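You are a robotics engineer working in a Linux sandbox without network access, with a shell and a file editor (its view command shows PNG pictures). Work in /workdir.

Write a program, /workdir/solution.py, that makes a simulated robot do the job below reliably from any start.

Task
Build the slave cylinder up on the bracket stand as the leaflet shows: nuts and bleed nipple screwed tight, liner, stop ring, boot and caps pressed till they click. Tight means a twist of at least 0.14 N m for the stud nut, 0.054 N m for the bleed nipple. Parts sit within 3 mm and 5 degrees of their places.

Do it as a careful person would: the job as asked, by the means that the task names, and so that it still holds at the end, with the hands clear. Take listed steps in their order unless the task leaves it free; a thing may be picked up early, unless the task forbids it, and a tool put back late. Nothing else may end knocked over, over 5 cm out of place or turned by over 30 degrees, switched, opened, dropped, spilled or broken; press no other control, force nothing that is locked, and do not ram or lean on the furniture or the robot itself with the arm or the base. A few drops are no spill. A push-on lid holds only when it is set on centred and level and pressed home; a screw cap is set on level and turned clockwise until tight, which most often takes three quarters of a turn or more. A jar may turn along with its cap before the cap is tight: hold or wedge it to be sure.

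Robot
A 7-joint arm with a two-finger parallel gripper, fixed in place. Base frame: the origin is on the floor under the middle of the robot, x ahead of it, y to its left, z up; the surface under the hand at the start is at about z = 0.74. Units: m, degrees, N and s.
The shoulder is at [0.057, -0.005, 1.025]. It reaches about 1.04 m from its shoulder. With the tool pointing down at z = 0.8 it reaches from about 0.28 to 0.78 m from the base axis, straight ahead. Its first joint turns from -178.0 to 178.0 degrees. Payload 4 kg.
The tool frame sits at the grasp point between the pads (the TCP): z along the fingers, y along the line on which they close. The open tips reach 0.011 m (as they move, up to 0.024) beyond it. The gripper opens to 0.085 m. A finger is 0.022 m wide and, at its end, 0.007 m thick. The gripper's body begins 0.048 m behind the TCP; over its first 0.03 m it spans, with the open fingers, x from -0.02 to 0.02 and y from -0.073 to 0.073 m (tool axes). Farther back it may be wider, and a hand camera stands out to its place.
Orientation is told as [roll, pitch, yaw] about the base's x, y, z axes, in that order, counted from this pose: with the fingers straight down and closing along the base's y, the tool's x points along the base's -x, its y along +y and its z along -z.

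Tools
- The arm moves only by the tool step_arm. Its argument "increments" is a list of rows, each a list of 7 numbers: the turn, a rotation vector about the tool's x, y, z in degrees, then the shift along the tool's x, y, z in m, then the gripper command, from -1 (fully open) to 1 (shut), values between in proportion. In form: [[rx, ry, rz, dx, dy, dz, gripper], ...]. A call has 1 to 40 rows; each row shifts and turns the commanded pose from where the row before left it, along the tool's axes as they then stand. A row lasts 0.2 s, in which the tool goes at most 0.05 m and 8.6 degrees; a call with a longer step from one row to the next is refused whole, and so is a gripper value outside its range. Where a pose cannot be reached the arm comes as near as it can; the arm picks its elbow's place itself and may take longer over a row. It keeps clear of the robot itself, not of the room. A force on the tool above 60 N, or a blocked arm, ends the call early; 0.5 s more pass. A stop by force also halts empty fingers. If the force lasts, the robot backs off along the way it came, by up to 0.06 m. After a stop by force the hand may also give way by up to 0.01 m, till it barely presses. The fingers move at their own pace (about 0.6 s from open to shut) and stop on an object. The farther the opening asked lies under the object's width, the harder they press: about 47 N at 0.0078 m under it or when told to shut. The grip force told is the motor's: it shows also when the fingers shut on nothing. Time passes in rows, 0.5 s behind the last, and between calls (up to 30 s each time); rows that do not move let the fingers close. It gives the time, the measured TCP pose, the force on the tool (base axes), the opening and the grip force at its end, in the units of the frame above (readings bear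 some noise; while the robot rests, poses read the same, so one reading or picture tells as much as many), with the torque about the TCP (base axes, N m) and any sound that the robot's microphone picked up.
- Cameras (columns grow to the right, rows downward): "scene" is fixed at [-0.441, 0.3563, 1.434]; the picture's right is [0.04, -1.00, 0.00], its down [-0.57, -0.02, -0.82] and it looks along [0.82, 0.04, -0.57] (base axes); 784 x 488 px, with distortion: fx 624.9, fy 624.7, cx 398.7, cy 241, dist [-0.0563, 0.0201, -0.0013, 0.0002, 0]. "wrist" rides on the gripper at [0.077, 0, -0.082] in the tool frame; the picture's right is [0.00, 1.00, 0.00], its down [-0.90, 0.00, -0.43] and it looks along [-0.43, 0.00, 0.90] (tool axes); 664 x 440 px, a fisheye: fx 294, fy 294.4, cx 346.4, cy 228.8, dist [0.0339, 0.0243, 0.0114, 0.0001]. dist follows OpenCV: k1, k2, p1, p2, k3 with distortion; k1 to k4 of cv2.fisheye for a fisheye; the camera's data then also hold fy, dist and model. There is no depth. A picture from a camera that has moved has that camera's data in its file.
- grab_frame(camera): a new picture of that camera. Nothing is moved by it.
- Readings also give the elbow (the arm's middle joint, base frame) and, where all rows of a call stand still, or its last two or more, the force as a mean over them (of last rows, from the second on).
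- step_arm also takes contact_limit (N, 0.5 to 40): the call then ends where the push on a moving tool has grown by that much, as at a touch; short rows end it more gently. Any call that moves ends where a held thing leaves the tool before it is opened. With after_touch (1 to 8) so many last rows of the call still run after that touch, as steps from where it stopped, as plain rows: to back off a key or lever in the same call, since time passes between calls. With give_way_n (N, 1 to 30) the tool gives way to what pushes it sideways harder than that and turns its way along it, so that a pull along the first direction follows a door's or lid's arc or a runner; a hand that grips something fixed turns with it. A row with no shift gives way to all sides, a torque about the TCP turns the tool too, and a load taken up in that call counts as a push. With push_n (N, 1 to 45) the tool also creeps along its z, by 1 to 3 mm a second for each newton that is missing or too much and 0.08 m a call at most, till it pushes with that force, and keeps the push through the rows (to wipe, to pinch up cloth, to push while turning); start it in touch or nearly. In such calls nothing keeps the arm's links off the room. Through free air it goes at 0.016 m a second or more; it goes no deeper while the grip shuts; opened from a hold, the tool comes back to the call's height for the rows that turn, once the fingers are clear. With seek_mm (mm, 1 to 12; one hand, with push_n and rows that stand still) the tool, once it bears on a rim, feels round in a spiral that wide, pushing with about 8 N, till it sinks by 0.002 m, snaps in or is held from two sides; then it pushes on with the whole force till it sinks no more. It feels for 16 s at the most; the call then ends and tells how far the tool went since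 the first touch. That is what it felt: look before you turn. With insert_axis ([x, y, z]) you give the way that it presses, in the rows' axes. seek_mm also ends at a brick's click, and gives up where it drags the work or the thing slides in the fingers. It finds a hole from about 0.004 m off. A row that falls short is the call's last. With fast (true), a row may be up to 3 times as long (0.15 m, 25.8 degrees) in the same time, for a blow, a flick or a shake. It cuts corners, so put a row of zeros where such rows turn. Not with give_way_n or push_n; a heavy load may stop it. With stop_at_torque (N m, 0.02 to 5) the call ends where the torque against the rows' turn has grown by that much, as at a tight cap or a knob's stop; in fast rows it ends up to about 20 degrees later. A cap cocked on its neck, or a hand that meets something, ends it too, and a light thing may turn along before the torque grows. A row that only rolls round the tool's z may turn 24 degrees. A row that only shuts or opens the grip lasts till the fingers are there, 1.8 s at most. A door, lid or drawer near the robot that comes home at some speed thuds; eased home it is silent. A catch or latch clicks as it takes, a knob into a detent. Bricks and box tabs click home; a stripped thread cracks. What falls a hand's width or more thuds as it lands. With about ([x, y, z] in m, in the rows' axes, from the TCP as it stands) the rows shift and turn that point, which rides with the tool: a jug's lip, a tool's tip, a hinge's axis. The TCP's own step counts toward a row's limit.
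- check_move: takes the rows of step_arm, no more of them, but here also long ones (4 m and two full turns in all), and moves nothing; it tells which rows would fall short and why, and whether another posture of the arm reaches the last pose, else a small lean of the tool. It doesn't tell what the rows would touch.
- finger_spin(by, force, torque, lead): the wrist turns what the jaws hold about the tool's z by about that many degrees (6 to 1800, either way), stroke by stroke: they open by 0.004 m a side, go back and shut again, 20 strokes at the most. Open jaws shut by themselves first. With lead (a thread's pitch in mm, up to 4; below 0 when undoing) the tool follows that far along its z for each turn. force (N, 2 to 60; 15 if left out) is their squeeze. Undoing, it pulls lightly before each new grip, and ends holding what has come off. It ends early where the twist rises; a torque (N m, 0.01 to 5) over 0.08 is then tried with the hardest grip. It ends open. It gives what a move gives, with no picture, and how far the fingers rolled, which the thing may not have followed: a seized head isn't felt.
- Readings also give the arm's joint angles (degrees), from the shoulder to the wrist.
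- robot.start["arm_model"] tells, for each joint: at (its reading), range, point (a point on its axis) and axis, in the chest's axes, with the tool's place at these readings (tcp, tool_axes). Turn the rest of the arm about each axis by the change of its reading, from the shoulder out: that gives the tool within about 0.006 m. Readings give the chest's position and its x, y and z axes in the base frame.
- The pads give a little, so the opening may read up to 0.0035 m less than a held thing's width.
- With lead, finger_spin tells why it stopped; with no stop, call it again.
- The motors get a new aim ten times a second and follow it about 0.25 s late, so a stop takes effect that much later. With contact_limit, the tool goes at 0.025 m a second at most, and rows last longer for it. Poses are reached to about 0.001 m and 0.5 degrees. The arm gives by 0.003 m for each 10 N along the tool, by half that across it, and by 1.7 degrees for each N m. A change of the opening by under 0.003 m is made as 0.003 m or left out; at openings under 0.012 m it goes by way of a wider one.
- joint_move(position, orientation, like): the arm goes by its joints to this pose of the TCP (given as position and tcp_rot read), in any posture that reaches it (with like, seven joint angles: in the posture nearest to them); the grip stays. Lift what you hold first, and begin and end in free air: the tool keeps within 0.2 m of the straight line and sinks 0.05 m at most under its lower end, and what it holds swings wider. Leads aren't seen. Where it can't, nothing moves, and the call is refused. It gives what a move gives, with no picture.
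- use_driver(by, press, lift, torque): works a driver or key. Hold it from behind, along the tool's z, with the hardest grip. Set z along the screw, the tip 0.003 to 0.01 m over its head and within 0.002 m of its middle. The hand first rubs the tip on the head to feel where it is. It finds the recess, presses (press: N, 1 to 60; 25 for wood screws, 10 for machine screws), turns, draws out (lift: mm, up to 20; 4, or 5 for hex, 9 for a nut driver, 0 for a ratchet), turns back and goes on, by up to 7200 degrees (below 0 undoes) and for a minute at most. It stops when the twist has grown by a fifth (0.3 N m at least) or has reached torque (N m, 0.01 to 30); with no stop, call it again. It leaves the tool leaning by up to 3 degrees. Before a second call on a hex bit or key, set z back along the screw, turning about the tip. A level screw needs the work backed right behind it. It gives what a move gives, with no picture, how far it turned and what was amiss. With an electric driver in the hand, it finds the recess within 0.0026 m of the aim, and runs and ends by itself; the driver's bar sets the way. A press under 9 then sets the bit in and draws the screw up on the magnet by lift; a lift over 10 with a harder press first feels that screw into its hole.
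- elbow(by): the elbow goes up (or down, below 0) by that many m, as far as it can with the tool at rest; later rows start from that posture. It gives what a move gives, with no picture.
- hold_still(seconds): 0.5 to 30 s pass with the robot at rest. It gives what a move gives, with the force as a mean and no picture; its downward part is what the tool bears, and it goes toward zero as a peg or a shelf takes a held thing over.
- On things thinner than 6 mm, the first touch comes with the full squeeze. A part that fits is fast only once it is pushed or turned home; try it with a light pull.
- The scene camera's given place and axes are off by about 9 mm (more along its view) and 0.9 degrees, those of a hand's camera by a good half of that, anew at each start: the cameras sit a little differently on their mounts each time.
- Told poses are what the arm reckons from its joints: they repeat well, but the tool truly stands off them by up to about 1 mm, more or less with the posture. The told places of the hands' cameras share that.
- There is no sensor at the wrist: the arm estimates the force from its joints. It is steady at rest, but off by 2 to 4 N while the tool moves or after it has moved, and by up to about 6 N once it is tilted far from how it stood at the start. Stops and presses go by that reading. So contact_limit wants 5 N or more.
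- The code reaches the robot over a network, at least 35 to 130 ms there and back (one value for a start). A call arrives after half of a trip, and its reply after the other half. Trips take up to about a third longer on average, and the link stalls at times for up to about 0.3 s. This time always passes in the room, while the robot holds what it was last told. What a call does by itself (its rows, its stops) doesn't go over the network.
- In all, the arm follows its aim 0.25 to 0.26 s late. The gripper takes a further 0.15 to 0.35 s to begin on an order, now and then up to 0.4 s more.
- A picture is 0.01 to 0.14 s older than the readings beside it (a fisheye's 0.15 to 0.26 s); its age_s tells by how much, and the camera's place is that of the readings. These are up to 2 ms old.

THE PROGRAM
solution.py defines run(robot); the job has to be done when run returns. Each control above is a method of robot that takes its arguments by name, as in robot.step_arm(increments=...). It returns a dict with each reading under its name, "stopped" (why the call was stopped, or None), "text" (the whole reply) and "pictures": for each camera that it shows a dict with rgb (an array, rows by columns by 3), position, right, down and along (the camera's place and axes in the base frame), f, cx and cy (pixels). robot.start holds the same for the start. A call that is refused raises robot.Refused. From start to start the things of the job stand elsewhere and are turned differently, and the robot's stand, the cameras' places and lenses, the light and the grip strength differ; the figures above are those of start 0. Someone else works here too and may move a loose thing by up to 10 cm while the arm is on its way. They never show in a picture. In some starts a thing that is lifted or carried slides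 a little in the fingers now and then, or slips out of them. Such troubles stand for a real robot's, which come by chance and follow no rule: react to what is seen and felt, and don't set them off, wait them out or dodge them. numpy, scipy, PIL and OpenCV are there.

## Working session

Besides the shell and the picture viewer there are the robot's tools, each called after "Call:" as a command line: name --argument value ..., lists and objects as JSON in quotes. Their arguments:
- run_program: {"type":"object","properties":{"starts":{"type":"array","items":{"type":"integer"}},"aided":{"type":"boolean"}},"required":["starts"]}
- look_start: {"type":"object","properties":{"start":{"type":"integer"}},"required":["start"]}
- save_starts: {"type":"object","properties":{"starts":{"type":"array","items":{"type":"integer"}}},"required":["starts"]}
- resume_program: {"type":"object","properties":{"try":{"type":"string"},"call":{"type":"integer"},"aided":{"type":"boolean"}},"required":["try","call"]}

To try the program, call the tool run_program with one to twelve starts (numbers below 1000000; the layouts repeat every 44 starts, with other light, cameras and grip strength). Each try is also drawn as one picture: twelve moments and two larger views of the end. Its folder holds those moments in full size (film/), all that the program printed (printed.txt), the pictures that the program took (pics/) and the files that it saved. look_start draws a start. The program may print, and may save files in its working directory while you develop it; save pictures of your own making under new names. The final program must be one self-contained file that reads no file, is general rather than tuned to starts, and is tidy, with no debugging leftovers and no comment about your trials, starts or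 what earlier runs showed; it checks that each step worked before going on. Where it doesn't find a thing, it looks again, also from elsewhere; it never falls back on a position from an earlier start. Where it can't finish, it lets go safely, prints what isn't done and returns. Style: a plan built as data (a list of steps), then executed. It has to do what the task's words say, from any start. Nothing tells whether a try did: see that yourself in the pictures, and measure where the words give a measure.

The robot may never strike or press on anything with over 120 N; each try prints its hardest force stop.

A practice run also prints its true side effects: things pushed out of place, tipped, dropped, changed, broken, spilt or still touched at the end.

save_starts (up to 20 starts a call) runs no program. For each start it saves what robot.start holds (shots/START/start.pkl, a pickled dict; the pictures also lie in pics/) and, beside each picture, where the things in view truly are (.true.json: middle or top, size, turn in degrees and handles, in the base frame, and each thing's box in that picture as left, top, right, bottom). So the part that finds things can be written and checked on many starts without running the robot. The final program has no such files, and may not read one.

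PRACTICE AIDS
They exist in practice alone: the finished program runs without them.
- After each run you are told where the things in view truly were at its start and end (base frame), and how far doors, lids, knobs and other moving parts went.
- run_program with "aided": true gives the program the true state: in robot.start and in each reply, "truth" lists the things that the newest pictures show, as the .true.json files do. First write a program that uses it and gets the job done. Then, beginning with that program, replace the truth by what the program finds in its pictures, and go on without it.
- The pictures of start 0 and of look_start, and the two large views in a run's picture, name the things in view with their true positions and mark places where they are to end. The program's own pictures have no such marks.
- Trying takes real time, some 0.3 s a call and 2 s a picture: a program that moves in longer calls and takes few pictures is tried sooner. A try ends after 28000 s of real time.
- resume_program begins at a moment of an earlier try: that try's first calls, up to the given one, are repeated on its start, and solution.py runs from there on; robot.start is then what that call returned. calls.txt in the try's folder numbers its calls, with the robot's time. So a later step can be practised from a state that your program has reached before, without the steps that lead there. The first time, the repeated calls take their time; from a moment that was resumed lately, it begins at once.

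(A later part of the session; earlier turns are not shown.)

```bash
cd /workdir; cat src/k_work.py
```

```text
# ---------------------------------------------------------------- handling the parts

class Handler(Cell):
    """The robot as it takes parts up and sets them down."""

    def lower(self, goal, step=1.):
        """Goes slowly to a pose till something is in the way; tells how far short of it the hand stays."""
        arm = self.arm
        for _ in range(3):
            before = arm.pose.t
            if arm.move(goal, step=step, contact_limit=5):
                return 0
            if 'force' not in arm.stopped and self.held and not self.holding():
                raise Trouble(f'a move was stopped: {arm.stopped}')
            if norm(arm.pose.t - before) < 1:
                break
        return norm(goal.t - arm.pose.t)

    def grasp_for(self, part, grip, goal):
        loose = [other for other in self.parts if other.seen and not other.fitted and other is not part]
        avoided = [p for other in loose for p in other.prisms()] + [self.leaflet]
        return choose_grasp(part, grip, goal, self.prisms(part, *loose), avoided)

    def way_out(self, part):
        """The shift that brings a part out from under the bracket or the flange of a barrel; none if it is not under them."""
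        hull = part.seen.pose(part.kind.shape.hull)
        eaves = [p for p in self.prisms(part) if hull[:, 2].max() + 5 < p[2] < BOARD_LEVEL + 110]
        if not eaves or np.maximum(*distances(hull, eaves)).min() > 1:
            return Z * 0
        shifts = (heading(way) * far for far in range(4, 60, 4) for way in range(0, 360, 30))
        return next((shift for shift in shifts if distances(hull + shift, eaves)[0].min() > 4), Z * 0)

    def take(self, part, grasp):
        """Hovers over a part, looks once more from there, grips it and lifts it."""
        kind, grip, pose = part.kind, grasp.grip, part.seen.pose
        rise = Z * (lift_needed(pose * grasp.hold, grip.width - 4, part.prisms()) + HOVER)
        part.barred += [(pose * grasp.hold).z] * 2
        self.travel(pose * grasp.hold + rise, grasp.opening)
        del part.barred[-2:]
        view = self.look()
        pose = fit_pose([view], kind.shape.outline, pose, moves(0, 1, 5))
        score, count = rate(kind.shape, [view], pose)
        if score[0] < (kind.plain - .1) * count or norm(pose.t - part.seen.pose.t) > 3:
            raise Trouble(f'the {kind.name} is no longer where it was')
        tool, aside = pose * grasp.hold, self.way_out(part)
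        self.go(tool + rise)
        if self.lower(tool, 2) > 1.5:
            part.barred.append(tool.z)
            raise Trouble(f'something is in the way of the {kind.name}')
        self.go(max(0, grip.width - grip.squeeze), still=1)
        self.held, self.grip, self.hold, self.load = part, grip, grasp.hold, grasp.hold.local(kind.shape.hull[::3])
        if not self.holding():
            raise Trouble(f'the {kind.name} is not gripped')
        part.sure, part.seen, part.laid, part.barred = part.seen.lead > 10, None, None, []
        self.origin, self.arm.clicked, part.handled = pose, False, True
        self.go(tool + Z * 10, tool + (Z * 10 + aside), tool + (rise + aside), step=15)

    def hover(self, pose):
        """Carries the held part to above this pose, clear of everything, and returns how far above."""
        rise = lift_needed(pose * self.hold, self.arm.gap, self.prisms(), self.load) + 20
        self.travel(pose * self.hold + Z * rise)
        if not self.holding():
            raise Trouble(f'the {self.held.kind.name} slipped out')
        return rise

    def shows_in_hand(self, view, shifts):
        """How well a view shows the held part after each of these shifts from its place between the pads."""
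        kind, pose = self.held.kind, view.tool * self.hold.inverse()
        spins = NIPPLE.spins if kind is NIPPLE else (0,)
        rated = [rate(kind.shape, [view], pose * spun(spin) + view.tool.y * y, shifts) for spin in spins for y in (-.4, 0, .4)]
        return np.max([scores / max(count, 25) for scores, count in rated], 0)

    def check_hold(self, view):
        """Makes sure by eye that the part is where it should be between the pads, and the right way up.
        Follows a hexagon that has rolled from its corners onto its flats, and a part with crisp edges that is a little off."""
        kind, pose = self.held.kind, view.tool * self.hold.inverse()
        if kind is NIPPLE and self.arm.gap < kind.grip.width:
            shifts = np.arange(-4.5, 4.6, .3)[:, None] * unit(np.cross(Z, view.tool.y))
            pose += shifts[self.shows_in_hand(view, shifts).argmax()]
            self.hold = pose.inverse() * view.tool
        slides = np.arange(-12, 12.1, .4)
        quality = self.shows_in_hand(view, slides[:, None] * unit(np.cross(pose.t - view.pose.t, view.tool.y)))
        if quality.max() > max(.1, quality[abs(slides) < 1.7].max() + .2):
            raise Trouble(f'the {kind.name} has slid in the fingers')
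        if right_way_round(kind, [view], pose) < -6:
            self.hold = Pose(R=turn(X * 180)) * self.hold
            raise Trouble(f'the {kind.name} is upside down')
        if kind in CRISP and tilt(view.tool) < 35:
            shift = fit_pose([view], kind.shape.outline, pose, moves(0, 1)).t - pose.t
            self.hold = (pose + shift * min(1, 2 / max(norm(shift), 1))).inverse() * view.tool

    def let_go(self):
        """Opens the jaws and draws them up and off the part."""
        arm, part = self.arm, self.held
        part.seen = Sighting(arm.aim * self.hold.inverse(), 'standing')
        self.held = self.load = None
        self.go(min(WIDE, self.grip.width + 6))
        self.go(arm.aim + Z * (lift_needed(arm.aim, self.grip.width - 4, part.prisms()) + 8), step=15)

    def spare_spots(self, part):
        """Three free spots of the board, well apart and in easy reach."""
        things = [p for p in self.prisms(part) if p[2] > self.board.t[2] + 1]
        places, spots = self.board(grid((-90, 361, -170, 21), 30)).reshape(-1, 3), []
        merit = np.minimum(distances(places, things)[0].min(0), 80) - abs(norm(places[:, :2]) - 500) / 10
        for _ in range(3):
            spots.append(places[merit.argmax()])
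            merit[norm(places - spots[-1]) < 100] -= 40
        return spots

    def spare_places(self, part, attitude):
        """A goal on free spots where the part stands upright, or lies on its side, best so that it can be stood up next."""
        kind, prisms = part.kind, self.prisms(part)
        tipped = np.eye(3) if attitude == 'standing' else turn(Y * 90)
        height = -(kind.shape.hull @ tipped[2]).min()
        poses = [Pose(spot + Z * height, turn(Z * a) @ tipped) for spot in self.spare_spots(part) for a in range(0, 360, 24)]
        if attitude == 'standing':
            return Goal(poses, (.2, 6 if kind.shape.height < kind.grip.width - 2 else 3))
        tools = [pose * spun(180) * holds(kind, kind.grip, 55)[0][1] + Z * 12 for pose in poses]
        costs = [0 if strain(tool, 20) is not None and lift_needed(tool, WIDE / 2, prisms) < 1 else 6 for tool in tools]
        return Goal(poses + [pose * spun(180) for pose in poses], (.2, 5), costs=costs * 2)

    def set_down(self, pose):
        """Sets the held part down on the board."""
        part, tool = self.held, pose * self.hold
        self.hover(pose)
        self.lower(tool)
        self.let_go()
        part.seen.attitude, part.laid = 'standing' if abs(pose.z[2]) > .9 else 'lying', pose if part.sure else None

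    def nudge(self, part):
        """Pushes a part toward free room with the shut jaws."""
        arm, shove = self.arm, choose_shove(part, self.prisms(part))
        if not shove:
            raise Trouble(f'the {part.kind.name} cannot be gripped where it is')
        tool, shift = shove
        self.travel(tool + Z * 40, 0)
        if self.lower(tool, 2) < 3:
            arm.move(arm.aim + (shift + unit(shift) * 7), step=2, contact_limit=8)
            part.seen.pose += unit(shift) * max(0, (arm.pose.t - tool.t) @ unit(shift) - 7)
            self.go(arm.aim + unit(shift) * -4)
        self.go(arm.aim + Z * 40)
        part.barred = []

    def lay_anew(self, part):
        """Takes a part and sets it down again, upright if that can be done and else on its side; failing both, nudges it."""
        kind = part.kind
        tries = [(replace(kind.grip, spins=ALL_ROUND) if kind.rolls else kind.grip, 'standing')]
        if kind.rolls:
            tries += [(grip, 'lying') for grip in [tries[0][0]] + kind.skew_grips * bool(abs(part.seen.pose.z[2]) < .8)]
        for grip, attitude in tries:
            grasp = self.grasp_for(part, grip, self.spare_places(part, attitude))
            if grasp:
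                self.take(part, grasp)
                return self.set_down(grasp.release)
        self.nudge(part)

    def free_hand(self):
        """After a mishap: sets down what the hand still holds, and lifts the hand clear."""
        arm, part = self.arm, self.held
        arm.aim = arm.pose
        if part and self.holding():
            rise = lift_needed(arm.aim, arm.gap, self.prisms(part), self.load) + 10
            if not arm.move(arm.aim + Z * rise, step=4, contact_limit=12):
                return self.let_go()
            for attitude in ('standing', 'lying'):
                goal = self.spare_places(part, attitude)
                found = letting_go(self.grip, self.hold, reachable(goal, self.hold), goal.drop, self.prisms(part))
                if found:
                    return self.set_down(found[1])
            return self.set_down(self.origin)
        if part and not part.seen:
            part.seen = Sighting(Pose((*arm.pose.t[:2], BOARD_LEVEL)), 'fallen')
        self.held = self.load = None
        self.go(min(WIDE, arm.gap + 6))
        self.go(arm.aim + Z * (lift_needed(arm.aim, arm.gap, self.prisms(), margin=10) + 5), step=15)


# ---------------------------------------------------------------- fitting the parts

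class Fitter(Handler):
    """The robot as it sets the parts in, fastens them and checks them."""

    def fitted(self, kind):
        return next((part for part in self.parts if part.kind is kind and part.fitted), None)

    def seat(self, part):
        """The pose in which a part is to end: on the stand, moved as far as the guiding part is off its own seat."""
        guide = self.fitted(part.step.guide)
        frame = Pose(guide.seen.pose.t, self.stand.R) * guide.step.seat.inverse() if guide else self.stand
        return frame * part.step.seat

    def take_bearings(self, part, view):
        """Refits the stand and the part's guide to a view, which counts for less where the hand lies low and hides them.
        False if the stand had to be looked for anew."""
        stand = fit_pose([view], self.mounted_edges, self.stand, moves(0, 1, 5), (6, 3, 2, 2))
        shift, low = norm(stand(SMALL_BORE) - self.stand(SMALL_BORE)), tilt(view.tool) > 35
        if match([view], self.mounted_edges, stand) < .3 or low and shift > 4.5:
            self.find_stand()
            return False
        guide = self.fitted(part.step.guide)
        trust = .15 if low else 1 if shift > 2.5 or self.held and part.kind in CRISP else .5
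        if guide:
            pose, back = stand * self.stand.inverse() * guide.seen.pose, self.stand * stand.inverse()
            pose = back * fit_pose([view], guide.kind.shape.outline, pose, moves(0, 1), (3, 2, 2))
            guide.seen.pose = between(guide.seen.pose, pose, trust / 2 if guide.kind is BARREL else 1)
        self.move_stand(between(self.stand, stand, trust))
        return True

    def work_in(self, goal, slack, tries=3):
        """Lowers the held part; where it bears on a rim, feels round for the opening."""
        arm = self.arm
        self.lower(goal)
        for _ in range(tries):
            if arm.pose.t[2] - goal.t[2] > slack and not arm.clicked:
                arm.aim = arm.pose
                arm.move(still=5, push_n=5, seek_mm=3, insert_axis=(-Z @ arm.aim.R).tolist())
                arm.aim = arm.pose

    def set_in(self, part, release):
        """Carries the held part over its seat, lowers it till it is guided, and lets go."""
        arm, step, release = self.arm, part.step, self.seat(part).inverse() * release
        for _ in range(3):
            rise = self.hover(self.seat(part) * release)
            view = self.look()
            self.check_hold(view)
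            if self.take_bearings(part, view):
                break
        else:
            raise Trouble('the stand is not to be made out')
        tool, slack = self.seat(part) * release * self.hold, step.drop[1] + 1.2 - release.t[2]
        self.go(tool + Z * (rise - 8), still=3)
        if step.thrust:
            self.work_in(tool, slack + 1, 1)
            self.bear_down(Pose((*arm.pose.t[:2], tool.t[2] - 25), tool.R), step.thrust)
        else:
            self.work_in(tool, slack)
        short = arm.pose.t[2] - tool.t[2]
        if step.thrust:
            self.go(tool + Z * max(0, short))
        if (short > slack and not arm.clicked) or not self.holding():
            raise Trouble(f'the {part.kind.name} does not go in')
        self.let_go()

    def bring(self, part):
        """Takes a part from where it rests to its seat, by way of the board if it has to be turned over."""
        step = part.step
        for _ in range(6):
            self.locate(part)
            grasp = self.grasp_for(part, part.kind.grip, Goal([self.seat(part) * spun(a) for a in step.spins], step.drop, step.slant))
            if grasp:
                self.take(part, grasp)
                return self.set_in(part, grasp.release)
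            self.lay_anew(part)
        raise Trouble(f'the {part.kind.name} cannot be brought upright')

    def upright(self, place, gaps, spins, *without):
        """The easiest pose with the fingers straight down and their tips at a place, or as near above it as there is
        room for at these openings, closing at one of these turns on the stand."""
        prisms, options = self.prisms(*without), []
        for spin in spins:
            tool = Pose(place + Z * tip_reach(gaps[0]), self.stand.R @ turn(Z * spin) @ FINGERS_DOWN)
            lift = max(lift_needed(tool, gap, prisms, margin=.5) for gap in gaps)
            cost = strain(tool + Z * lift, 30)
            if cost is not None:
                options.append((cost + lift + angle(tool.x, self.arm.aim.x) / 180, tool + Z * lift))
        if not options:
            raise Trouble('the hand cannot reach there')
        return min(options, key=lambda option: option[0])[1]

    def bear_down(self, tool, most):
        """Comes down toward a pose and pushes harder till something clicks or the push is the most allowed."""
        arm, resting = self.arm, self.arm.force
        self.lower(tool)
        for _ in range(35):
            push, off = arm.force - resting, arm.pose.t - tool.t
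            if arm.clicked or push[2] > most or off[2] < 1:
                break
            aside = .15 * (push - np.clip(push, -2, 2)) - .5 * (off - np.clip(off, -.5, .5))
            arm.move(arm.aim + vec(*aside[:2], -2), still=1)

    def push(self, tool, height, gap, most):
        """Bears down on a pose from this height with the empty jaws, and tells how far short of it that ends."""
        self.travel(tool + Z * height, gap)
        self.bear_down(tool, most)
        short = self.arm.pose.t[2] - tool.t[2]
        self.go(tool + Z * height)
        return short

    def press(self, part, gap):
        """Presses a part home with the finger tips this far apart, till it clicks."""
        top = self.seat(part).t + Z * part.kind.shape.height / 2
        if not self.arm.clicked:
            self.push(self.upright(top, [gap], range(0, 360, 15), part) + -Z * 20, 40, gap, 50)
        if not self.arm.clicked:
            raise Trouble(f'the {part.kind.name} does not click')

    def level(self, part, gap):
        """Pushes lightly on a wide part from changing sides, first across the way it was held, till it lies level."""
        top, across = self.seat(part).t + Z * part.kind.shape.height / 2, bearing(self.arm.aim.y @ self.stand.R)
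        for spin, force in zip(across + vec(0, 0, 90, 45, 135, 0), (15, 28, 20, 25, 25, 32)):
            tool = self.upright(top, [gap], (spin, spin + 180), part)
            self.travel(tool + Z * 35, gap)
            if self.lower(tool + -Z * 4) < 7.5:
                return self.go(tool + Z * 35)
            self.bear_down(tool, force)
            self.go(tool + Z * 35)
        raise Trouble(f'the {part.kind.name} lies askew')

    def sink(self, part):
        """Makes sure with the finger tips that a part has gone down the bore, and helps it if it sticks in the mouth."""
        barrel = self.fitted(BARREL)
        mouth = barrel.seen.pose.t + Z * (BARREL.shape.height / 2 - 4)
        tool = self.upright(mouth, [0], range(0, 360, 15), *self.parts)
        if self.push(tool, part.kind.shape.height + 12, 0, 12) > 2:
            raise Trouble(f'the {part.kind.name} sticks in the bore')

    def screw(self, part, stroke, tips, travel, pitch, torque):
        """Runs a part down its thread in strokes about its axis, pressing it lightly, then tightens it."""
        arm, grip = self.arm, part.kind.grip
        shut, wide = grip.width - 4, grip.width + 6
        foot = self.seat(part).t - Z * part.kind.shape.height / 2
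        first = bearing(part.step.seat.t - SMALL_BORE) + stroke / 2
        start = self.upright(foot + Z * tips, [grip.width], (first, first + 180), part)
        self.travel(start + Z * (travel + 14), wide)
        if self.lower(start) > 2:
            raise Trouble(f'something is in the way of the {part.kind.name}')
        strokes = math.ceil(travel / pitch * 6)
        for done in range(5, strokes + 25, 5):
            self.go(*(wide, start, shut, start * spun(stroke) + -Z * .95) * 5)
            arm.aim += Z * (arm.pose.t[2] - arm.aim.t[2] - .5)
            if arm.gap < grip.width - 2.5:
                raise Trouble(f'the {part.kind.name} is not on its thread')
            if done > strokes - 6:
                self.go(wide, start * spun(stroke / 2 - 15))
                arm.read(arm.robot.finger_spin(by=30, lead=pitch, torque=torque))
                arm.aim, arm.opening = arm.pose, arm.gap
                if 'torque' in arm.stopped:
                    return self.go(wide, arm.aim + Z * 25)
        raise Trouble(f'the {part.kind.name} does not get tight')

    def height_over_seat(self, part, side):
        """Looks at a part's seat from this side, and tells how far above it the part shows best and how well."""
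        shape, barrel, found = part.kind.shape, self.fitted(BARREL), []
        for _ in range(2):
            top = self.seat(part).t + Z * shape.height / 2
            pose = self.viewpoint(top, side, 45, past=[part, barrel][:1 + bool(part.step.guide)])
            if pose is None:
                raise Trouble(f'the seat of the {part.kind.name} is hidden')
            self.travel(pose, WIDE)
            view = self.look()
            if self.take_bearings(part, view):
                break
        eye = view.pose.t
        known = self.stand(self.mounted_edges(self.stand.local(eye))[0])
        for height, spin in itertools.product(range(-2, 16), (0,) if part.kind.keyed else part.kind.spins):
            pose = self.seat(part) * spun(spin) + Z * height
            points, tangents = shape.outline(pose.local(eye))
            points, tangents = pose(points), tangents @ pose.R.T
            telling = (norm(points[:, None] - known).min(1) > 2.5) & (self.stand.local(points)[:, 2] > BRACKET_TOP - 3)
            if barrel:
                telling &= ~BARREL.shape.hides(barrel.seen.pose.local(points), barrel.seen.pose.local(eye), np.arange(1, 80, 3.))
            scores, count = view.support(points[telling], tangents[telling], grid((-.5, .6, -.5, .6), .5).reshape(-1, 3))
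            found.append((scores.max() / max(count, 25) - abs(height) / 100, height))
        return max(found)[::-1]

    def shows_on_seat(self, part, most):
        """Whether a part shows no more than this far above its seat, from any of three sides."""
        for side in (None, Z - self.arm.aim.x, Z + self.arm.aim.y):
            height, quality = self.height_over_seat(part, side)
            if height <= most and quality > (.3 if part.kind.shape.radius > 30 else .1):
                return True
        return False

    def check(self, part):
        """Makes sure by eye that a part is down on its seat."""
        if not self.shows_on_seat(part, 3):
            raise Trouble(f'the {part.kind.name} is not seen on its seat')

    def straighten(self, part):
        """Shuts the jaws round a part's seat from two sides, which sets the part upright if it leans or hangs there.
        False if they find nothing."""
        grip = part.kind.grip
        wide, foot = min(WIDE, grip.width + 22), self.seat(part).t - Z * part.kind.shape.height / 2
        found = False
        for first in grip.spins[:1] if part.kind.keyed else (0, 90):
            tool = self.upright(foot + Z * (grip.zone[0] + 1), [grip.width, wide], (first, first + 180), part)
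            self.travel(tool + Z * 30, wide)
            if self.lower(tool, 2) < 8:
                self.go(grip.width - min(grip.squeeze, 4.5), still=1)
                found |= self.arm.squeeze > 1.2
            self.go(wide, tool + Z * 30)
        return found

    def is_set_in(self, part):
        """Whether a part is on or over its seat after a mishap."""
        return norm((part.seen.pose.t - self.seat(part).t)[:2]) < 30 and (self.straighten(part) or self.shows_on_seat(part, 15))

    def fit(self, part):
        """Does a part's step. After a mishap it frees the hand, looks again and goes on from what it finds."""
        finishes, mishaps = [], []
        while len(mishaps) < 8 and sum(isinstance(mishap, Lost) for mishap in mishaps) < 2:
            try:
                if mishaps:
                    self.free_hand()
                if not (mishaps and part.seen and self.is_set_in(part)):
                    self.bring(part)
                    finishes = []
                part.seen.pose = self.seat(part) + Z * min(8, part.step.drop[1])
                finishes = finishes or list(part.step.finish)
                while finishes:
                    finishes[0](self, part)
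                    del finishes[0]
                part.seen.pose, part.fitted = self.seat(part), True
                return
            except Trouble as trouble:
                print(f'Mishap: {trouble}.')
                mishaps.append(trouble)
        raise Trouble(f'the {part.kind.name} could not be fitted')
```

```bash
cd /workdir; cat src/l_plan.py src/h_kinds.py; cat runs/052_start46/printed.txt | head -50
```

```text
# ---------------------------------------------------------------- the plan

@dataclass
class Step:
    """Fitting a part.

    place: where its foot ends, in the stand's frame. drop: how far above that it may be let go, at least and at most.
    finish: what fastens and checks it. guide: the fitted part that it goes in or on. spins: the turns about its axis that will do.
    thrust: the push with which it is pressed on while it is still held. slant: how far the fingers may lean as they set it in.
    """
    kind: Kind
    place: tuple
    drop: tuple
    finish: tuple
    guide: Kind = None
    spins: tuple = range(0, 360, 15)
    thrust: float = 0.
    slant: float = 95.

    @property
    def seat(self):
        return Pose(vec(*self.place) + Z * self.kind.shape.height / 2)


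def bore(height, x=0., y=0.):
    return SMALL_BORE[0] + x, SMALL_BORE[1] + y, height


def clicked(gap):
    return functools.partial(Fitter.press, gap=gap)


def levelled(gap):
    return functools.partial(Fitter.level, gap=gap)


def screwed(**how):
    return functools.partial(Fitter.screw, **how)


SEEN, SUNK = Fitter.check, Fitter.sink
NUT_TIGHT = screwed(stroke=60, tips=2.4, travel=6.6, pitch=1.25, torque=.2)
NIPPLE_TIGHT = screwed(stroke=44, tips=12, travel=3.2, pitch=1, torque=.11)

PLAN = [
    Step(GASKET, bore(BRACKET_TOP), (.5, 9), [SEEN], spins=(0,)),
    Step(LINER, (*BIG_BORE[:2], 52.2), (1, 8), [levelled(65), clicked(65), SEEN]),
    Step(BARREL, bore(17.2), (-.5, 14), [SEEN], spins=(0,)),
    *(Step(WASHER, bore(76.4, x), (.3, 8), [SEEN]) for x in STUDS),
    *(Step(NUT, bore(78.9, x), (6, 8), [NUT_TIGHT], spins=(30, 210)) for x in STUDS),
    Step(SPRING, bore(23.2), (35, 72), [SUNK], BARREL),
    Step(SEAL, bore(57), (25, 39.5), [SUNK], BARREL, slant=25),
    Step(PISTON, bore(66.6), (1, 20), [SUNK, SEEN], BARREL),
    Step(RING, bore(95), (.5, 4), [clicked(0), SEEN], BARREL),
    Step(NIPPLE, bore(78.6, y=BOSS[1]), (3, 4.6), [NIPPLE_TIGHT], BARREL),
    Step(CAP, bore(98, y=BOSS[1]), (2, 8), [clicked(0), SEEN], BARREL),
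    Step(ROD, bore(79), (1, 19), [SEEN], BARREL),
    Step(BOOT, bore(91.8), (2, 18), [clicked(10.5), SEEN], ROD),
    Step(TIP, bore(142.4), (0, 2), [clicked(0), SEEN], BARREL, thrust=40, slant=55),
]


def run(robot):
    fitter = Fitter(robot, PLAN)
    try:
        fitter.survey()
        for part in fitter.parts:
            fitter.fit(part)
    except (Trouble, robot.Refused) as trouble:
        print(f'Stopped: {trouble}.')
    if fitter.leaflet:
        with contextlib.suppress(Trouble, robot.Refused):
            fitter.free_hand()
    left = [part.kind.name for part in fitter.parts if not part.fitted]
    print('Not fitted: ' + ', '.join(left) if left else 'The slave cylinder is built.')


# ---------------------------------------------------------------- the parts

ALL_ROUND, SLOPES, FLATS = range(0, 360, 10), (24, 36, 48, 60), range(0, 360, 60)
GENTLE, FIRM = 3., 9.


@dataclass(frozen=True)
class Grip:
    """A part is gripped between two heights above its foot, across its width, the jaws sent squeeze under that.

    spins: the turns about its axis, from closing along its y, at which the jaws may close.
    skew: how far the closing line is turned toward its axis; at 90 the jaws close on its two ends.
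    play: how far the pads' middle may be beside the part's. bite: the least share of the zone that the pads must cover.
    """
    zone: tuple
    width: float
    squeeze: float = FIRM
    spins: tuple = ALL_ROUND
    skew: float = 0.
    play: float = 8.
    bite: float = .24


@dataclass(eq=False)
class Kind:
    """What a part looks like, how it may rest and how it is gripped.

    tone: its redness and blueness and its least and most brightness, against the board.
    patch: the inner and outer radius and the height of what shows that colour.
    ends: its two ends differ. mouth: the radius of a deep hollow in one end, and which end (1 top, -1 foot).
    rolls: it may lie on its side. leans: tilts at which it may lean on the board's edge.
    rocks: a tilt at which it rests on its own rim. spins: the turns about its axis that look different.
    plain: the least quality of a sighting. keyed: it fits one way round only. blocks: its prisms as it stands upright.
    """
    name: str
    shape: Shape
    grip: Grip
    tone: tuple
    patch: tuple
    ends: bool = False
    mouth: tuple = ()
    rolls: bool = False
    leans: tuple = ()
    rocks: tuple = ()
    spins: tuple = (0,)
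    plain: float = .2
    keyed: bool = False
    blocks: tuple = ()

    @property
    def skew_grips(self):
        """Further grips for the part on its side: squarely by its ends and, unless it is flat, askew."""
        length, hull, grips = self.shape.height, self.shape.hull, []
        for skew in (90, 75, 105, 60, 120, 45, 135) if length > self.grip.width - 2 else (90,):
            beside, across = (hull @ turn(X * (skew - 90)))[:, 1:].T
            play = 8 if skew == 90 else 10 - abs(beside[[across.argmin(), across.argmax()]]).max()
            span = np.ptp(across)
            grips.append(Grip((length / 2 - 3, length / 2 + 3), span, max(0, span - length) + GENTLE, skew=skew, play=max(0, play)))
        return grips


def tube(height, inner, outer):
    return Shape(height, [(inner, 0), (outer, 0), (outer, height), (inner, height)])


STEEL, RUBBER = (-.16, .23, -.45, 2), (-.15, .26, -3, -.3)
BOSS = vec(0, -33, 70.4)

GASKET = Kind('gasket', Shape(1.6, lines=joined([flange(1.6), circle(Z * 1.6, 19.7, 50)])),
              Grip((0, 1.6), 50.5, 2.5, (-15, -8, 0, 8, 15, 165, 172, 180, 188, 195)),
              (-.53, .09, -.5, 2), (19, 26, 9), spins=range(0, 360, 3), keyed=True, blocks=((0, 0, 1.6, 25.3), (2, 0, 1.6, 13, 38)))
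LINER = Kind('liner', tube(16, 35.6, 40), Grip((6, 16), 79.6), STEEL, (35, 40, 15), leans=(9, 14, 19))
BARREL = Kind('barrel',
              Shape(82.4, [(0, 0), (18.2, 0), (18.2, 82.4), (15.1, 82.4), (15.1, 74.4), (12.8, 74.4), (12.8, 6), (0, 6)],
                    joined([flange(59.2), circle(BOSS, 8.5, 22), circle(BOSS, 5, 14),
                            *(line(vec(x, 28, 65), vec(x, 48, 65), 10) for x in (-4, 4))]), core=(25, 52, 59)),
              Grip((68, 82), 37, FIRM, (70, 80, 90, 100, 110, 250, 260, 270, 280, 290)),
              (-.17, .12, -.6, 2), (12, 26, 66), spins=range(0, 360, 3), plain=.03, keyed=True,
              blocks=((0, 0, 82.4, 18.2), (0, 0, 59.2, 25), (2, 0, 59.2, 14, 38), (0, -27, 70.4, 8.5, 0, 6), (0, 33, 71, 7, 0, 10)))
WASHER = Kind('washer', tube(2.5, 4.5, 9.5), Grip((0, 2.5), 19), (-.13, -.08, -.3, 2), (0, 9, 9))
NUT = Kind('nut', Shape(6.4, lines=joined([hexagon(13, 0, 6.4), circle(Z * 6.4, 4, 14)]), core=(6.5, 0, 6.4)),
           Grip((0, 6.4), 13, FIRM, FLATS), (-.12, .2, -.7, 2), (0, 7, 12), rolls=True, spins=range(0, 60, 10), plain=.05)
SPRING = Kind('spring', Shape(34, lines=helix(10.8, (.8, 2.4, 9.7, 17, 24.3, 31.6, 33.2)), wire=.7), Grip((14, 34), 23.5, GENTLE),
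              (-.09, .14, -1.2, 2), (0, 13, 17), rolls=True, spins=FLATS, plain=.0)
SEAL = Kind('cup seal', Shape(10, [(0, 4), (9.8, 4), (10.5, 0), (12.1, 0), (12, 4.7), (11.6, 10), (0, 10)]), Grip((1, 10), 24, 4.5),
            RUBBER, (0, 12, 8), ends=True, rolls=True, leans=SLOPES, plain=.08)
PISTON = Kind('piston', Shape(26, [(0, 0), (11.9, 0), (12.4, .6), (12.4, 7), (10.8, 7), (10.8, 15.1), (12.4, 15.1), (12.4, 26),
                                   (6.9, 26), (4.5, 20), (4.5, 14), (0, 14)]), Grip((15, 26), 24.6),
              STEEL, (0, 12, 22), ends=True, mouth=(6.9, 1), rolls=True, leans=SLOPES, plain=.1)
RING = Kind('stop ring', tube(8, 7.7, 14.7), Grip((0, 8), 29.2), (.03, -.52, -1.2, 2), (0, 14, 8), rolls=True, leans=SLOPES)
NIPPLE = Kind('bleed nipple',
              Shape(28, [(0, 0), (3, 0), (4.5, 2), (4.5, 9.4), (0, 9.4), (0, 18.8), (2.4, 18.8), (2.4, 22.4), (3.3, 24),
                         (3.3, 26.2), (1.8, 28), (0, 28)], hexagon(12.1, 9.4, 18.8), core=(6, 9.4, 18.8)),
              Grip((10, 18.5), 13, FIRM, range(0, 360, 30), bite=.5), (-.1, -.2, -.9, 2), (0, 8, 8), ends=True, rolls=True, leans=(62, 76),
              spins=(0, 30), plain=.0, blocks=((0, 0, 18.8, 6.5), (0, 0, 28, 3.3)))
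CAP = Kind('red cap', Shape(12, [(0, 9), (4.1, 9), (4.1, 0), (6.2, 0), (6.2, 9.9), (4.6, 12), (0, 12)]), Grip((1, 10), 12.5, GENTLE),
           (.85, .18, -2.5, 2), (0, 7, 8), ends=True, mouth=(4.1, -1), rolls=True, leans=SLOPES, rocks=(135,))
ROD = Kind('rod', Shape(74, [(0, 0), (3.9, 0), (3.9, 74), (0, 74)]), Grip((54, 74), 8), (-.13, .17, -.45, 2), (0, 4, 73), rolls=True, plain=.0)
BOOT = Kind('boot', Shape(36, [(18.5, 0), (21.9, 0), (21.9, 10.1), (21.1, 13.4), (19.5, 16.4), (17, 22.2), (13.4, 29), (7.9, 32.2),
                               (7.9, 36), (4.1, 36), (4.1, 30), (18.5, 10)]), Grip((1, 10), 43.8, 6),
            RUBBER, (0, 21, 14), ends=True, leans=(14, 24, 34), rocks=(116,))
TIP = Kind('blue tip', Shape(16, [(0, 10), (4.1, 10), (4.1, 0), (7.4, 0), (7.8, 11.8), (6.6, 15), (0, 16)]), Grip((2, 12), 15.5),
           (-.66, .72, -1.5, 2), (0, 8, 10), ends=True, mouth=(4.1, -1), rolls=True, leans=SLOPES, rocks=(134, 170), plain=.3)
CRISP = (LINER, WASHER, NUT, PISTON, RING, ROD)
PLAINEST_FIRST = (GASKET, LINER, BARREL, BOOT, RING, CAP, TIP, PISTON, SEAL, WASHER, SPRING, ROD, NIPPLE, NUT)


Mishap: the gasket does not go in.
Mishap: the gasket is not seen on its seat.
Mishap: the gasket cannot be gripped where it is.
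Mishap: the gasket cannot be gripped where it is.
Mishap: the gasket cannot be gripped where it is.
Mishap: the gasket cannot be gripped where it is.
Mishap: the gasket cannot be gripped where it is.
Mishap: the gasket cannot be gripped where it is.
Stopped: the gasket could not be fitted.
Not fitted: gasket, liner, barrel, washer, washer, nut, nut, spring, cup seal, piston, stop ring, bleed nipple, red cap, rod, boot, blue tip
```

```bash
cd /workdir; dev/G 052_start46 "." 90 0 190; cat dev/hook.py
```

```text
21 survey p6
24 inspect gasket True standing [-304.7 35.6 8.5] tilt 0 q 1.02 lead 88 err [1.1 -1.9 -0.] 0 p7
24 grasp_for gasket skew0 cost 2.8 tilt 20->20 open 62 drop 7.5 p7
30 lower short 0.0 tip [-305.1 34.5 6.9] tilt 20 gap 62.3 sq 0 F [-0.3 -2.3 -0.8] p8
36 tb gasket True m 0.71 seat [0. 0. 0.] INHAND [-1.1 0.1 -0.3] tilt 1/0 p9
39 lower short 13.7 tip [83.6 -2.6 86.4] tilt 20 gap 49.6 sq 34 F [1.8 -3. 0.8] STOP p9
40 ! step_arm stopped in row 5: it sank and bears again, or is held from two sides; the commanded pose is now the measured one None
42 work_in short 5.1 of 2.7 tip [87.6 2.6 77.9] tilt 20 gap 49.3 sq 33 F [8. -1.3 5.1] p9
42 TROUBLE set_in gasket the gasket does not go in | tip [87.6 2.6 77.9] tilt 20 gap 49.3 sq 33 F [8. -1.3 5.1] p9 ['[86.7 -2.9 111.5] 1 -47.0']
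49 lower short 0.0 tip [85.3 -4. 74.4] tilt 0 gap 72.5 sq 0 F [-0.2 -3.6 -0.5] p9
51 straighten gasket False p9
53 tb gasket True m 0.59 seat [-0. -0. 0.] p10
53 hos gasket dz 0 q 0.22 true [9.4 5.7 -0.5] 0 p10
57 tb gasket True m 0.76 seat [0. 0. 0.] p11
57 hos gasket dz 1 q 0.11 true [9.3 5.9 -0.5] 0 p11
61 tb gasket True m 0.60 seat [0. -0. 0.] p12
61 hos gasket dz -1 q 0.30 true [9.2 5.9 -0.5] 0 p12
63 tb gasket True m 0.63 seat [0. 0. 0.] p13
63 hos gasket dz -1 q 0.28 true [9.1 5.8 -0.5] 0 p13
67 tb gasket True m 0.59 seat [0. -0. 0.] p14
67 hos gasket dz -1 q 0.13 true [9.5 6. -0.5] 0 p14
71 tb gasket True m 0.70 seat [0. -0. 0.] p15
71 hos gasket dz -1 q 0.13 true [9.1 6. -0.5] 0 p15
71 TROUBLE check gasket the gasket is not seen on its seat | tip [92.4 -3.5 103.7] tilt 12 gap 85.3 sq 0 F [-1.9 -1.3 0.8] p15 ['[87.8 7.3 68.5] 0 -61.0']
75 lower short 0.0 tip [85.7 -3.6 73.9] tilt 0 gap 72.5 sq 0 F [0.1 -1.4 -1.7] p15
77 straighten gasket False p15
79 tb gasket True m 0.67 seat [0. -0. 0.] p16
79 hos gasket dz 0 q 0.15 true [9.1 4.9 -0.5] 0 p16
83 tb gasket True m 0.61 seat [0. -0. 0.] p17
83 hos gasket dz 0 q 0.10 true [9.3 4.8 -0.5] 0 p17
87 tb gasket True m 0.65 seat [0. -0. 0.] p18
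87 hos gasket dz -1 q 0.09 true [9.5 5.1 -0.5] 0 p18
100 inspect gasket False standing [85.7 -3.1 77.] tilt 0 q 0.00 lead 0 err [9.2 4.9 -8.5] 0 p22
110 find gasket None standing [86.3 7.5 68.5] tilt 0 q 0.68 lead 195 err [1.3 -2.1 0.] 0 p25
116 inspect gasket True standing [86.3 7.5 68.8] tilt 0 q 0.69 lead 122 err [1.2 -2.1 -0.3] 0 p27
116 grasp_for gasket None p27
116 grasp_for gasket None p27
116 TROUBLE nudge gasket the gasket cannot be gripped where it is | tip [93.4 7.2 102.3] tilt 12 gap 85.3 sq 0 F [0.9 -3. 0.4] p27 ['[88.7 6.9 68.5] 0 -61.0']
120 lower short 0.0 tip [85.9 -3. 74.4] tilt 0 gap 72.5 sq 0 F [-0.2 -1.9 0.4] p27
122 straighten gasket False p27
124 tb gasket True m 0.73 seat [0. -0. 0.] p28
124 hos gasket dz -1 q 0.19 true [9.3 5.1 -0.5] 0 p28
128 tb gasket True m 0.52 seat [0. -0. 0.] p29
128 hos gasket dz 0 q 0.09 true [9.6 5. -0.5] 0 p29
132 tb gasket True m 0.63 seat [0. -0. 0.] p30
132 hos gasket dz 0 q 0.10 true [9.6 5. -0.5] 0 p30
138 inspect gasket True standing [86.6 7.5 68.7] tilt 0 q 0.68 lead 133 err [1.2 -2. -0.2] 0 p32
138 grasp_for gasket None p32
138 grasp_for gasket None p32
138 TROUBLE nudge gasket the gasket cannot be gripped where it is | tip [86.3 14.1 102.5] tilt 12 gap 85.3 sq 0 F [-0.5 -2.5 0.1] p32 ['[88.8 6.9 68.5] 0 -60.0']
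143 lower short 0.0 tip [85.8 -3.6 74.6] tilt 0 gap 72.5 sq 0 F [-0.4 -3.4 1.5] p32
145 straighten gasket False p32
147 tb gasket True m 0.68 seat [0. -0. 0.] p33
147 hos gasket dz 0 q 0.21 true [9.4 5.2 -0.5] 0 p33
151 tb gasket True m 0.62 seat [0. -0. 0.] p34
151 hos gasket dz 0 q 0.09 true [9.6 5. -0.5] 0 p34
155 tb gasket True m 0.65 seat [-0. -0. 0.] p35
155 hos gasket dz -1 q 0.11 true [9.6 5.2 -0.5] 0 p35
161 inspect gasket True standing [86.5 7.8 68.8] tilt 0 q 0.65 lead 122 err [1.1 -2. -0.3] 0 p37
161 grasp_for gasket None p37
161 grasp_for gasket None p37
161 TROUBLE nudge gasket the gasket cannot be gripped where it is | tip [86.6 14.6 102.9] tilt 12 gap 85.3 sq 0 F [-0.9 -2.5 -0.5] p37 ['[88.7 7.1 68.5] 0 -60.0']
166 lower short 0.0 tip [85.8 -3.7 74.4] tilt 0 gap 72.5 sq 0 F [-0.8 -1.9 0.7] p37
168 straighten gasket False p37
170 tb gasket True m 0.66 seat [-0. -0. 0.] p38
170 hos gasket dz 0 q 0.24 true [9.5 5. -0.5] 0 p38
174 tb gasket True m 0.67 seat [-0. -0. 0.] p39
174 hos gasket dz 0 q 0.16 true [9.5 4.8 -0.5] 0 p39
178 tb gasket True m 0.66 seat [-0. -0. 0.] p40
178 hos gasket dz 0 q 0.09 true [9.6 4.7 -0.5] 0 p40
184 inspect gasket True standing [86.9 7.3 69.] tilt 0 q 0.69 lead 134 err [1. -1.9 -0.5] 0 p42
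184 grasp_for gasket None p42
184 grasp_for gasket None p42
184 TROUBLE nudge gasket the gasket cannot be gripped where it is | tip [87.3 14.5 102.9] tilt 12 gap 85.3 sq 0 F [-2.1 -1.3 0.6] p42 ['[89. 6.7 68.5] 0 -60.0']
189 lower short 0.0 tip [85.9 -3.4 74.3] tilt 0 gap 72.5 sq 0 F [-1. -2.7 -0.8] p42
191 straighten gasket False p42
193 tb gasket True m 0.64 seat [-0. -0. 0.] p43
193 hos gasket dz 0 q 0.21 true [9.4 4.7 -0.5] 0 p43
197 tb gasket True m 0.64 seat [-0. -0. 0.] p44
197 hos gasket dz 0 q 0.15 true [9.4 4.8 -0.5] 0 p44
201 tb gasket True m 0.56 seat [-0. -0. 0.] p45
201 hos gasket dz -1 q 0.09 true [9.6 5.2 -0.5] 0 p45
207 inspect gasket True standing [86. 7.2 69.1] tilt 0 q 0.63 lead 122 err [1.8 -2. -0.6] 0 p47
207 grasp_for gasket None p47
207 grasp_for gasket None p47
211 lower short 0.0 tip [139.5 -29.6 69.3] tilt 0 gap 0.0 sq 28 F [0.2 -3. -0.1] p47
214 nudge gasket tip [110.5 -13.4 109.8] tilt 0 gap 0.0 sq 28 F [-0.5 -2. 1.1] p47
220 inspect gasket False standing [59.8 22.2 69.1] tilt 0 q 0.63 lead 122 err [9.6 -31.2 -0.6] 0 p49
229 find gasket None standing [86.5 7.3 68.4] tilt 0 q 0.66 lead 195 err [1.4 -1.8 0.1] 0 p52
235 inspect gasket True standing [86.1 7.5 68.7] tilt 0 q 0.69 lead 127 err [1.6 -2.1 -0.2] 0 p54
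235 grasp_for gasket None p54

# ---- dev hook: records pictures and a log
import pickle as _pk, time as _tm, traceback as _tb, copy as _cp
np.set_printoptions(suppress=True,linewidth=200,precision=1)
_TAG=['']; _C=[None]; _N=[0]; _PIC=[0]
_TRUE={'gasket':'flange gasket','liner':'steel liner','barrel':'cylinder barrel','washer':'thick washer','nut':'stud nut','spring':'return spring','cup seal':'cup seal','piston':'cylinder piston','stop ring':'brass stop ring','bleed nipple':'bleed nipple','red cap':'red dust cap','rod':'clutch rod','boot':'rubber boot','blue tip':'blue rod tip'}
def _log(*a):
    with open('log.txt','a') as f: print('%4d %6.0f'%(_N[0],_C[0].arm.reply['t'] if _C[0] else 0),*a,file=f)
def _tip(c):
    a=c.arm; return 'tip %s tilt %.0f gap %.1f sq %.0f F %s %s %s'%(c.stand.local(a.pose((0,0,tip_reach(a.gap)))) if c.stand else '',tilt(a.pose),a.gap,a.squeeze,a.force,(a.stopped or '')[12:40],'')
def _truth(c,kind):
    return ['%s %s %s'%(c.stand.local(vec(*t['centre'])*1000),t['tilt'],t['yaw']) for t in (getattr(c,'truth',None) or []) if t['name']==_TRUE[kind.name]]
_init=Cell.__init__
def _init2(self,robot,plan):
    class P:
        Refused=robot.Refused; start=robot.start
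        def __getattr__(s,n):
            f=getattr(robot,n)
            def g(**k):
                _N[0]+=1
                try: r=f(**k)
                except robot.Refused as e: _log('   ! refused',n,e); _N[0]-=1; raise
                if n!='grab_frame' and (r.get('heard') or (r.get('stopped') and 'changed by as much' not in r['stopped'])): _log('   !',n,r.get('stopped'),r.get('heard'))
                return r
            return g
    _init(self,P(),plan); _C[0]=self
Cell.__init__=_init2
_look=Cell.look
def _look2(self):
    r=self.arm.robot.grab_frame(camera='wrist'); p=dict(r['pictures']['wrist'])
    self.arm.picture=lambda: r['pictures']['wrist']
    v=_look(self); p['rgb']=cv2.imencode('.png',p['rgb'])[1]
    st=dict(mount=(self.mount.t,self.mount.R),wood=self.wood,board=self.board and (self.board.t,self.board.R),stand=self.stand and (self.stand.t,self.stand.R),parts=[(q.kind.name,q.seen and (q.seen.pose.t,q.seen.pose.R,q.seen.attitude),q.fitted) for q in self.parts],hold=self.held and (self.held.kind.name,self.hold.t,self.hold.R))
    with open('data.pkl','ab') as f: _pk.dump(dict(name=_TAG[0],pic=p,t=self.arm.pose.t,R=self.arm.pose.R,gap=self.arm.gap,truth=r.get('truth'),q=self.arm.joints,time=self.arm.reply['t'],state=st,call=_N[0]),f)
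    self.truth=r.get('truth'); _PIC[0]+=1
    return v
Cell.look=_look2
def _save(c):
    pp=lambda p:p and (p.t,p.R)
    _pk.dump(dict(mount=pp(c.mount),board=pp(c.board),stand=pp(c.stand),leaflet=c.leaflet,wood=c.wood,aim=pp(c.arm.aim),opening=c.arm.opening,parts=[(q.seen and (pp(q.seen.pose),q.seen.attitude),q.fitted) for q in c.parts]),open('state%04d.pkl'%_N[0],'wb'))
def _restore(robot,path):
    d=_pk.load(open(path,'rb')); P=lambda p:p and Pose(*p); c=Fitter(robot,PLAN); _N[0]=int(path[-8:-4])
    c.mount,c.board,c.stand,c.leaflet,c.wood,c.arm.aim,c.arm.opening=P(d['mount']),P(d['board']),P(d['stand']),d['leaflet'],d['wood'],P(d['aim']),d['opening']
    for q,(s,seat) in zip(c.parts,d['parts']): q.seen,q.fitted=s and Sighting(P(s[0]),s[1]),seat
    return c
def _wrap(name,info=None):
    f=getattr(Fitter,name)
    def g(self,*a,**k):
        part=a[0] if a and hasattr(a[0],'kind') else None; old=_TAG[0]
        if part: _TAG[0]=f'{name} {part.kind.name}'
        t0=_tm.process_time()
        try: r=f(self,*a,**k)
        except Trouble as e:
            if not getattr(e,'told',0): _log('TROUBLE',_TAG[0],e,'|',_tip(self),'pic',_PIC[0]-1,_truth(self,part.kind) if part and self.stand else ''); e.told=1
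            raise
        finally: _TAG[0]=old
        if name not in('locate','bring','check','check_hold'): _log(name,part.kind.name if part else '',info(self,r,*a) if info else _tip(self),'cpu %.0f'%(_tm.process_time()-t0),'pic',_PIC[0]-1)
        if name in('fit','survey'): _save(self)
        return r
    g.__name__=name; setattr(Fitter,name,g)
def _near(c,part,p):
    T=[t for t in (getattr(c,'truth',None) or []) if t['name']==_TRUE[part.kind.name]]
    if not T: return None,''
    t=min(T,key=lambda t:norm(vec(*t['centre'])*1000-p)); return vec(*t['centre'])*1000-p,t['tilt']
def _seen(c,r,part,*a):
    s=part.seen
    return '%s %s %s tilt %.0f q %.2f lead %.0f err %s %s'%(r,s.attitude,c.stand.local(s.pose.t),angle(s.pose.z,Z),s.quality,s.lead,*_near(c,part,s.pose.t)) if s else 'none'
def _inhand(c):
    if not c.held: return ''
    exp=c.arm.pose*c.hold.inverse(); d,t=_near(c,c.held,exp.t)
    if d is None: return 'INHAND ?'
    d=d-exp.R@{'gasket':vec(0,0,0),'barrel':vec(2,3,0)}.get(c.held.kind.name,Z*0)
    return 'INHAND %s tilt %s/%.0f%s'%(d@c.arm.pose.R,t,angle(exp.z,Z),' SLID' if norm(d)>2.8 or abs(t-angle(exp.z,Z))>4 else '')
def _gr(c,g,part,grip,goal):
    return 'skew%d '%grip.skew+'cost %.1f tilt %.0f->%.0f open %.0f drop %.1f'%(g.cost,tilt(part.seen.pose*g.hold),tilt(g.release*g.hold),g.opening,g.release.t[2]-goal.poses[0].t[2]) if g else None
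for _n,_i in dict(survey=lambda *a:'',find=_seen,inspect=_seen,grasp_for=_gr,take=None,set_in=None,set_down=None,press=None,screw=None,sink=None,check=lambda *a:'',fit=lambda *a:'',free_hand=None,find_stand=lambda c,*a:c.board.local(c.stand.t),lay_anew=lambda *a:'',locate=lambda *a:'',bring=lambda *a:'',
    straighten=lambda c,r,p:r,level=None,nudge=None,check_hold=lambda c,*a:_inhand(c),bear_down=None,height_over_seat=lambda c,r,p,s:'dz %d q %.2f true %s %s'%(*r,*_near(c,p,c.seat(p).t)),push=lambda c,r,*a:'%s short %.1f F %s'%(c.arm.clicked,r,c.arm.force),
    work_in=lambda c,r,g,s,*a:'short %.1f of %.1f '%(c.arm.pose.t[2]-g.t[2],s)+_tip(c),lower=lambda c,r,*a:'short %.1f '%r+_tip(c),take_bearings=lambda c,r,p,v:'%s stand %s match %.2f seat %s %s'%(r,c.board.local(c.stand.t),match([v],c.mounted_edges,c.stand),c.stand.local(c.seat(p).t)-p.step.seat.t,_inhand(c))).items():
    if hasattr(Fitter,_n): _wrap(_n,_i)
SEEN,SUNK=Fitter.check,Fitter.sink
for _s in PLAN: _s.finish=[functools.partial(getattr(Fitter,x.func.__name__),**x.keywords) if hasattr(x,'func') else getattr(Fitter,x.__name__) for x in _s.finish]
def _part(f,kind): return [p for p in f.parts if p.kind is kind][0]
```

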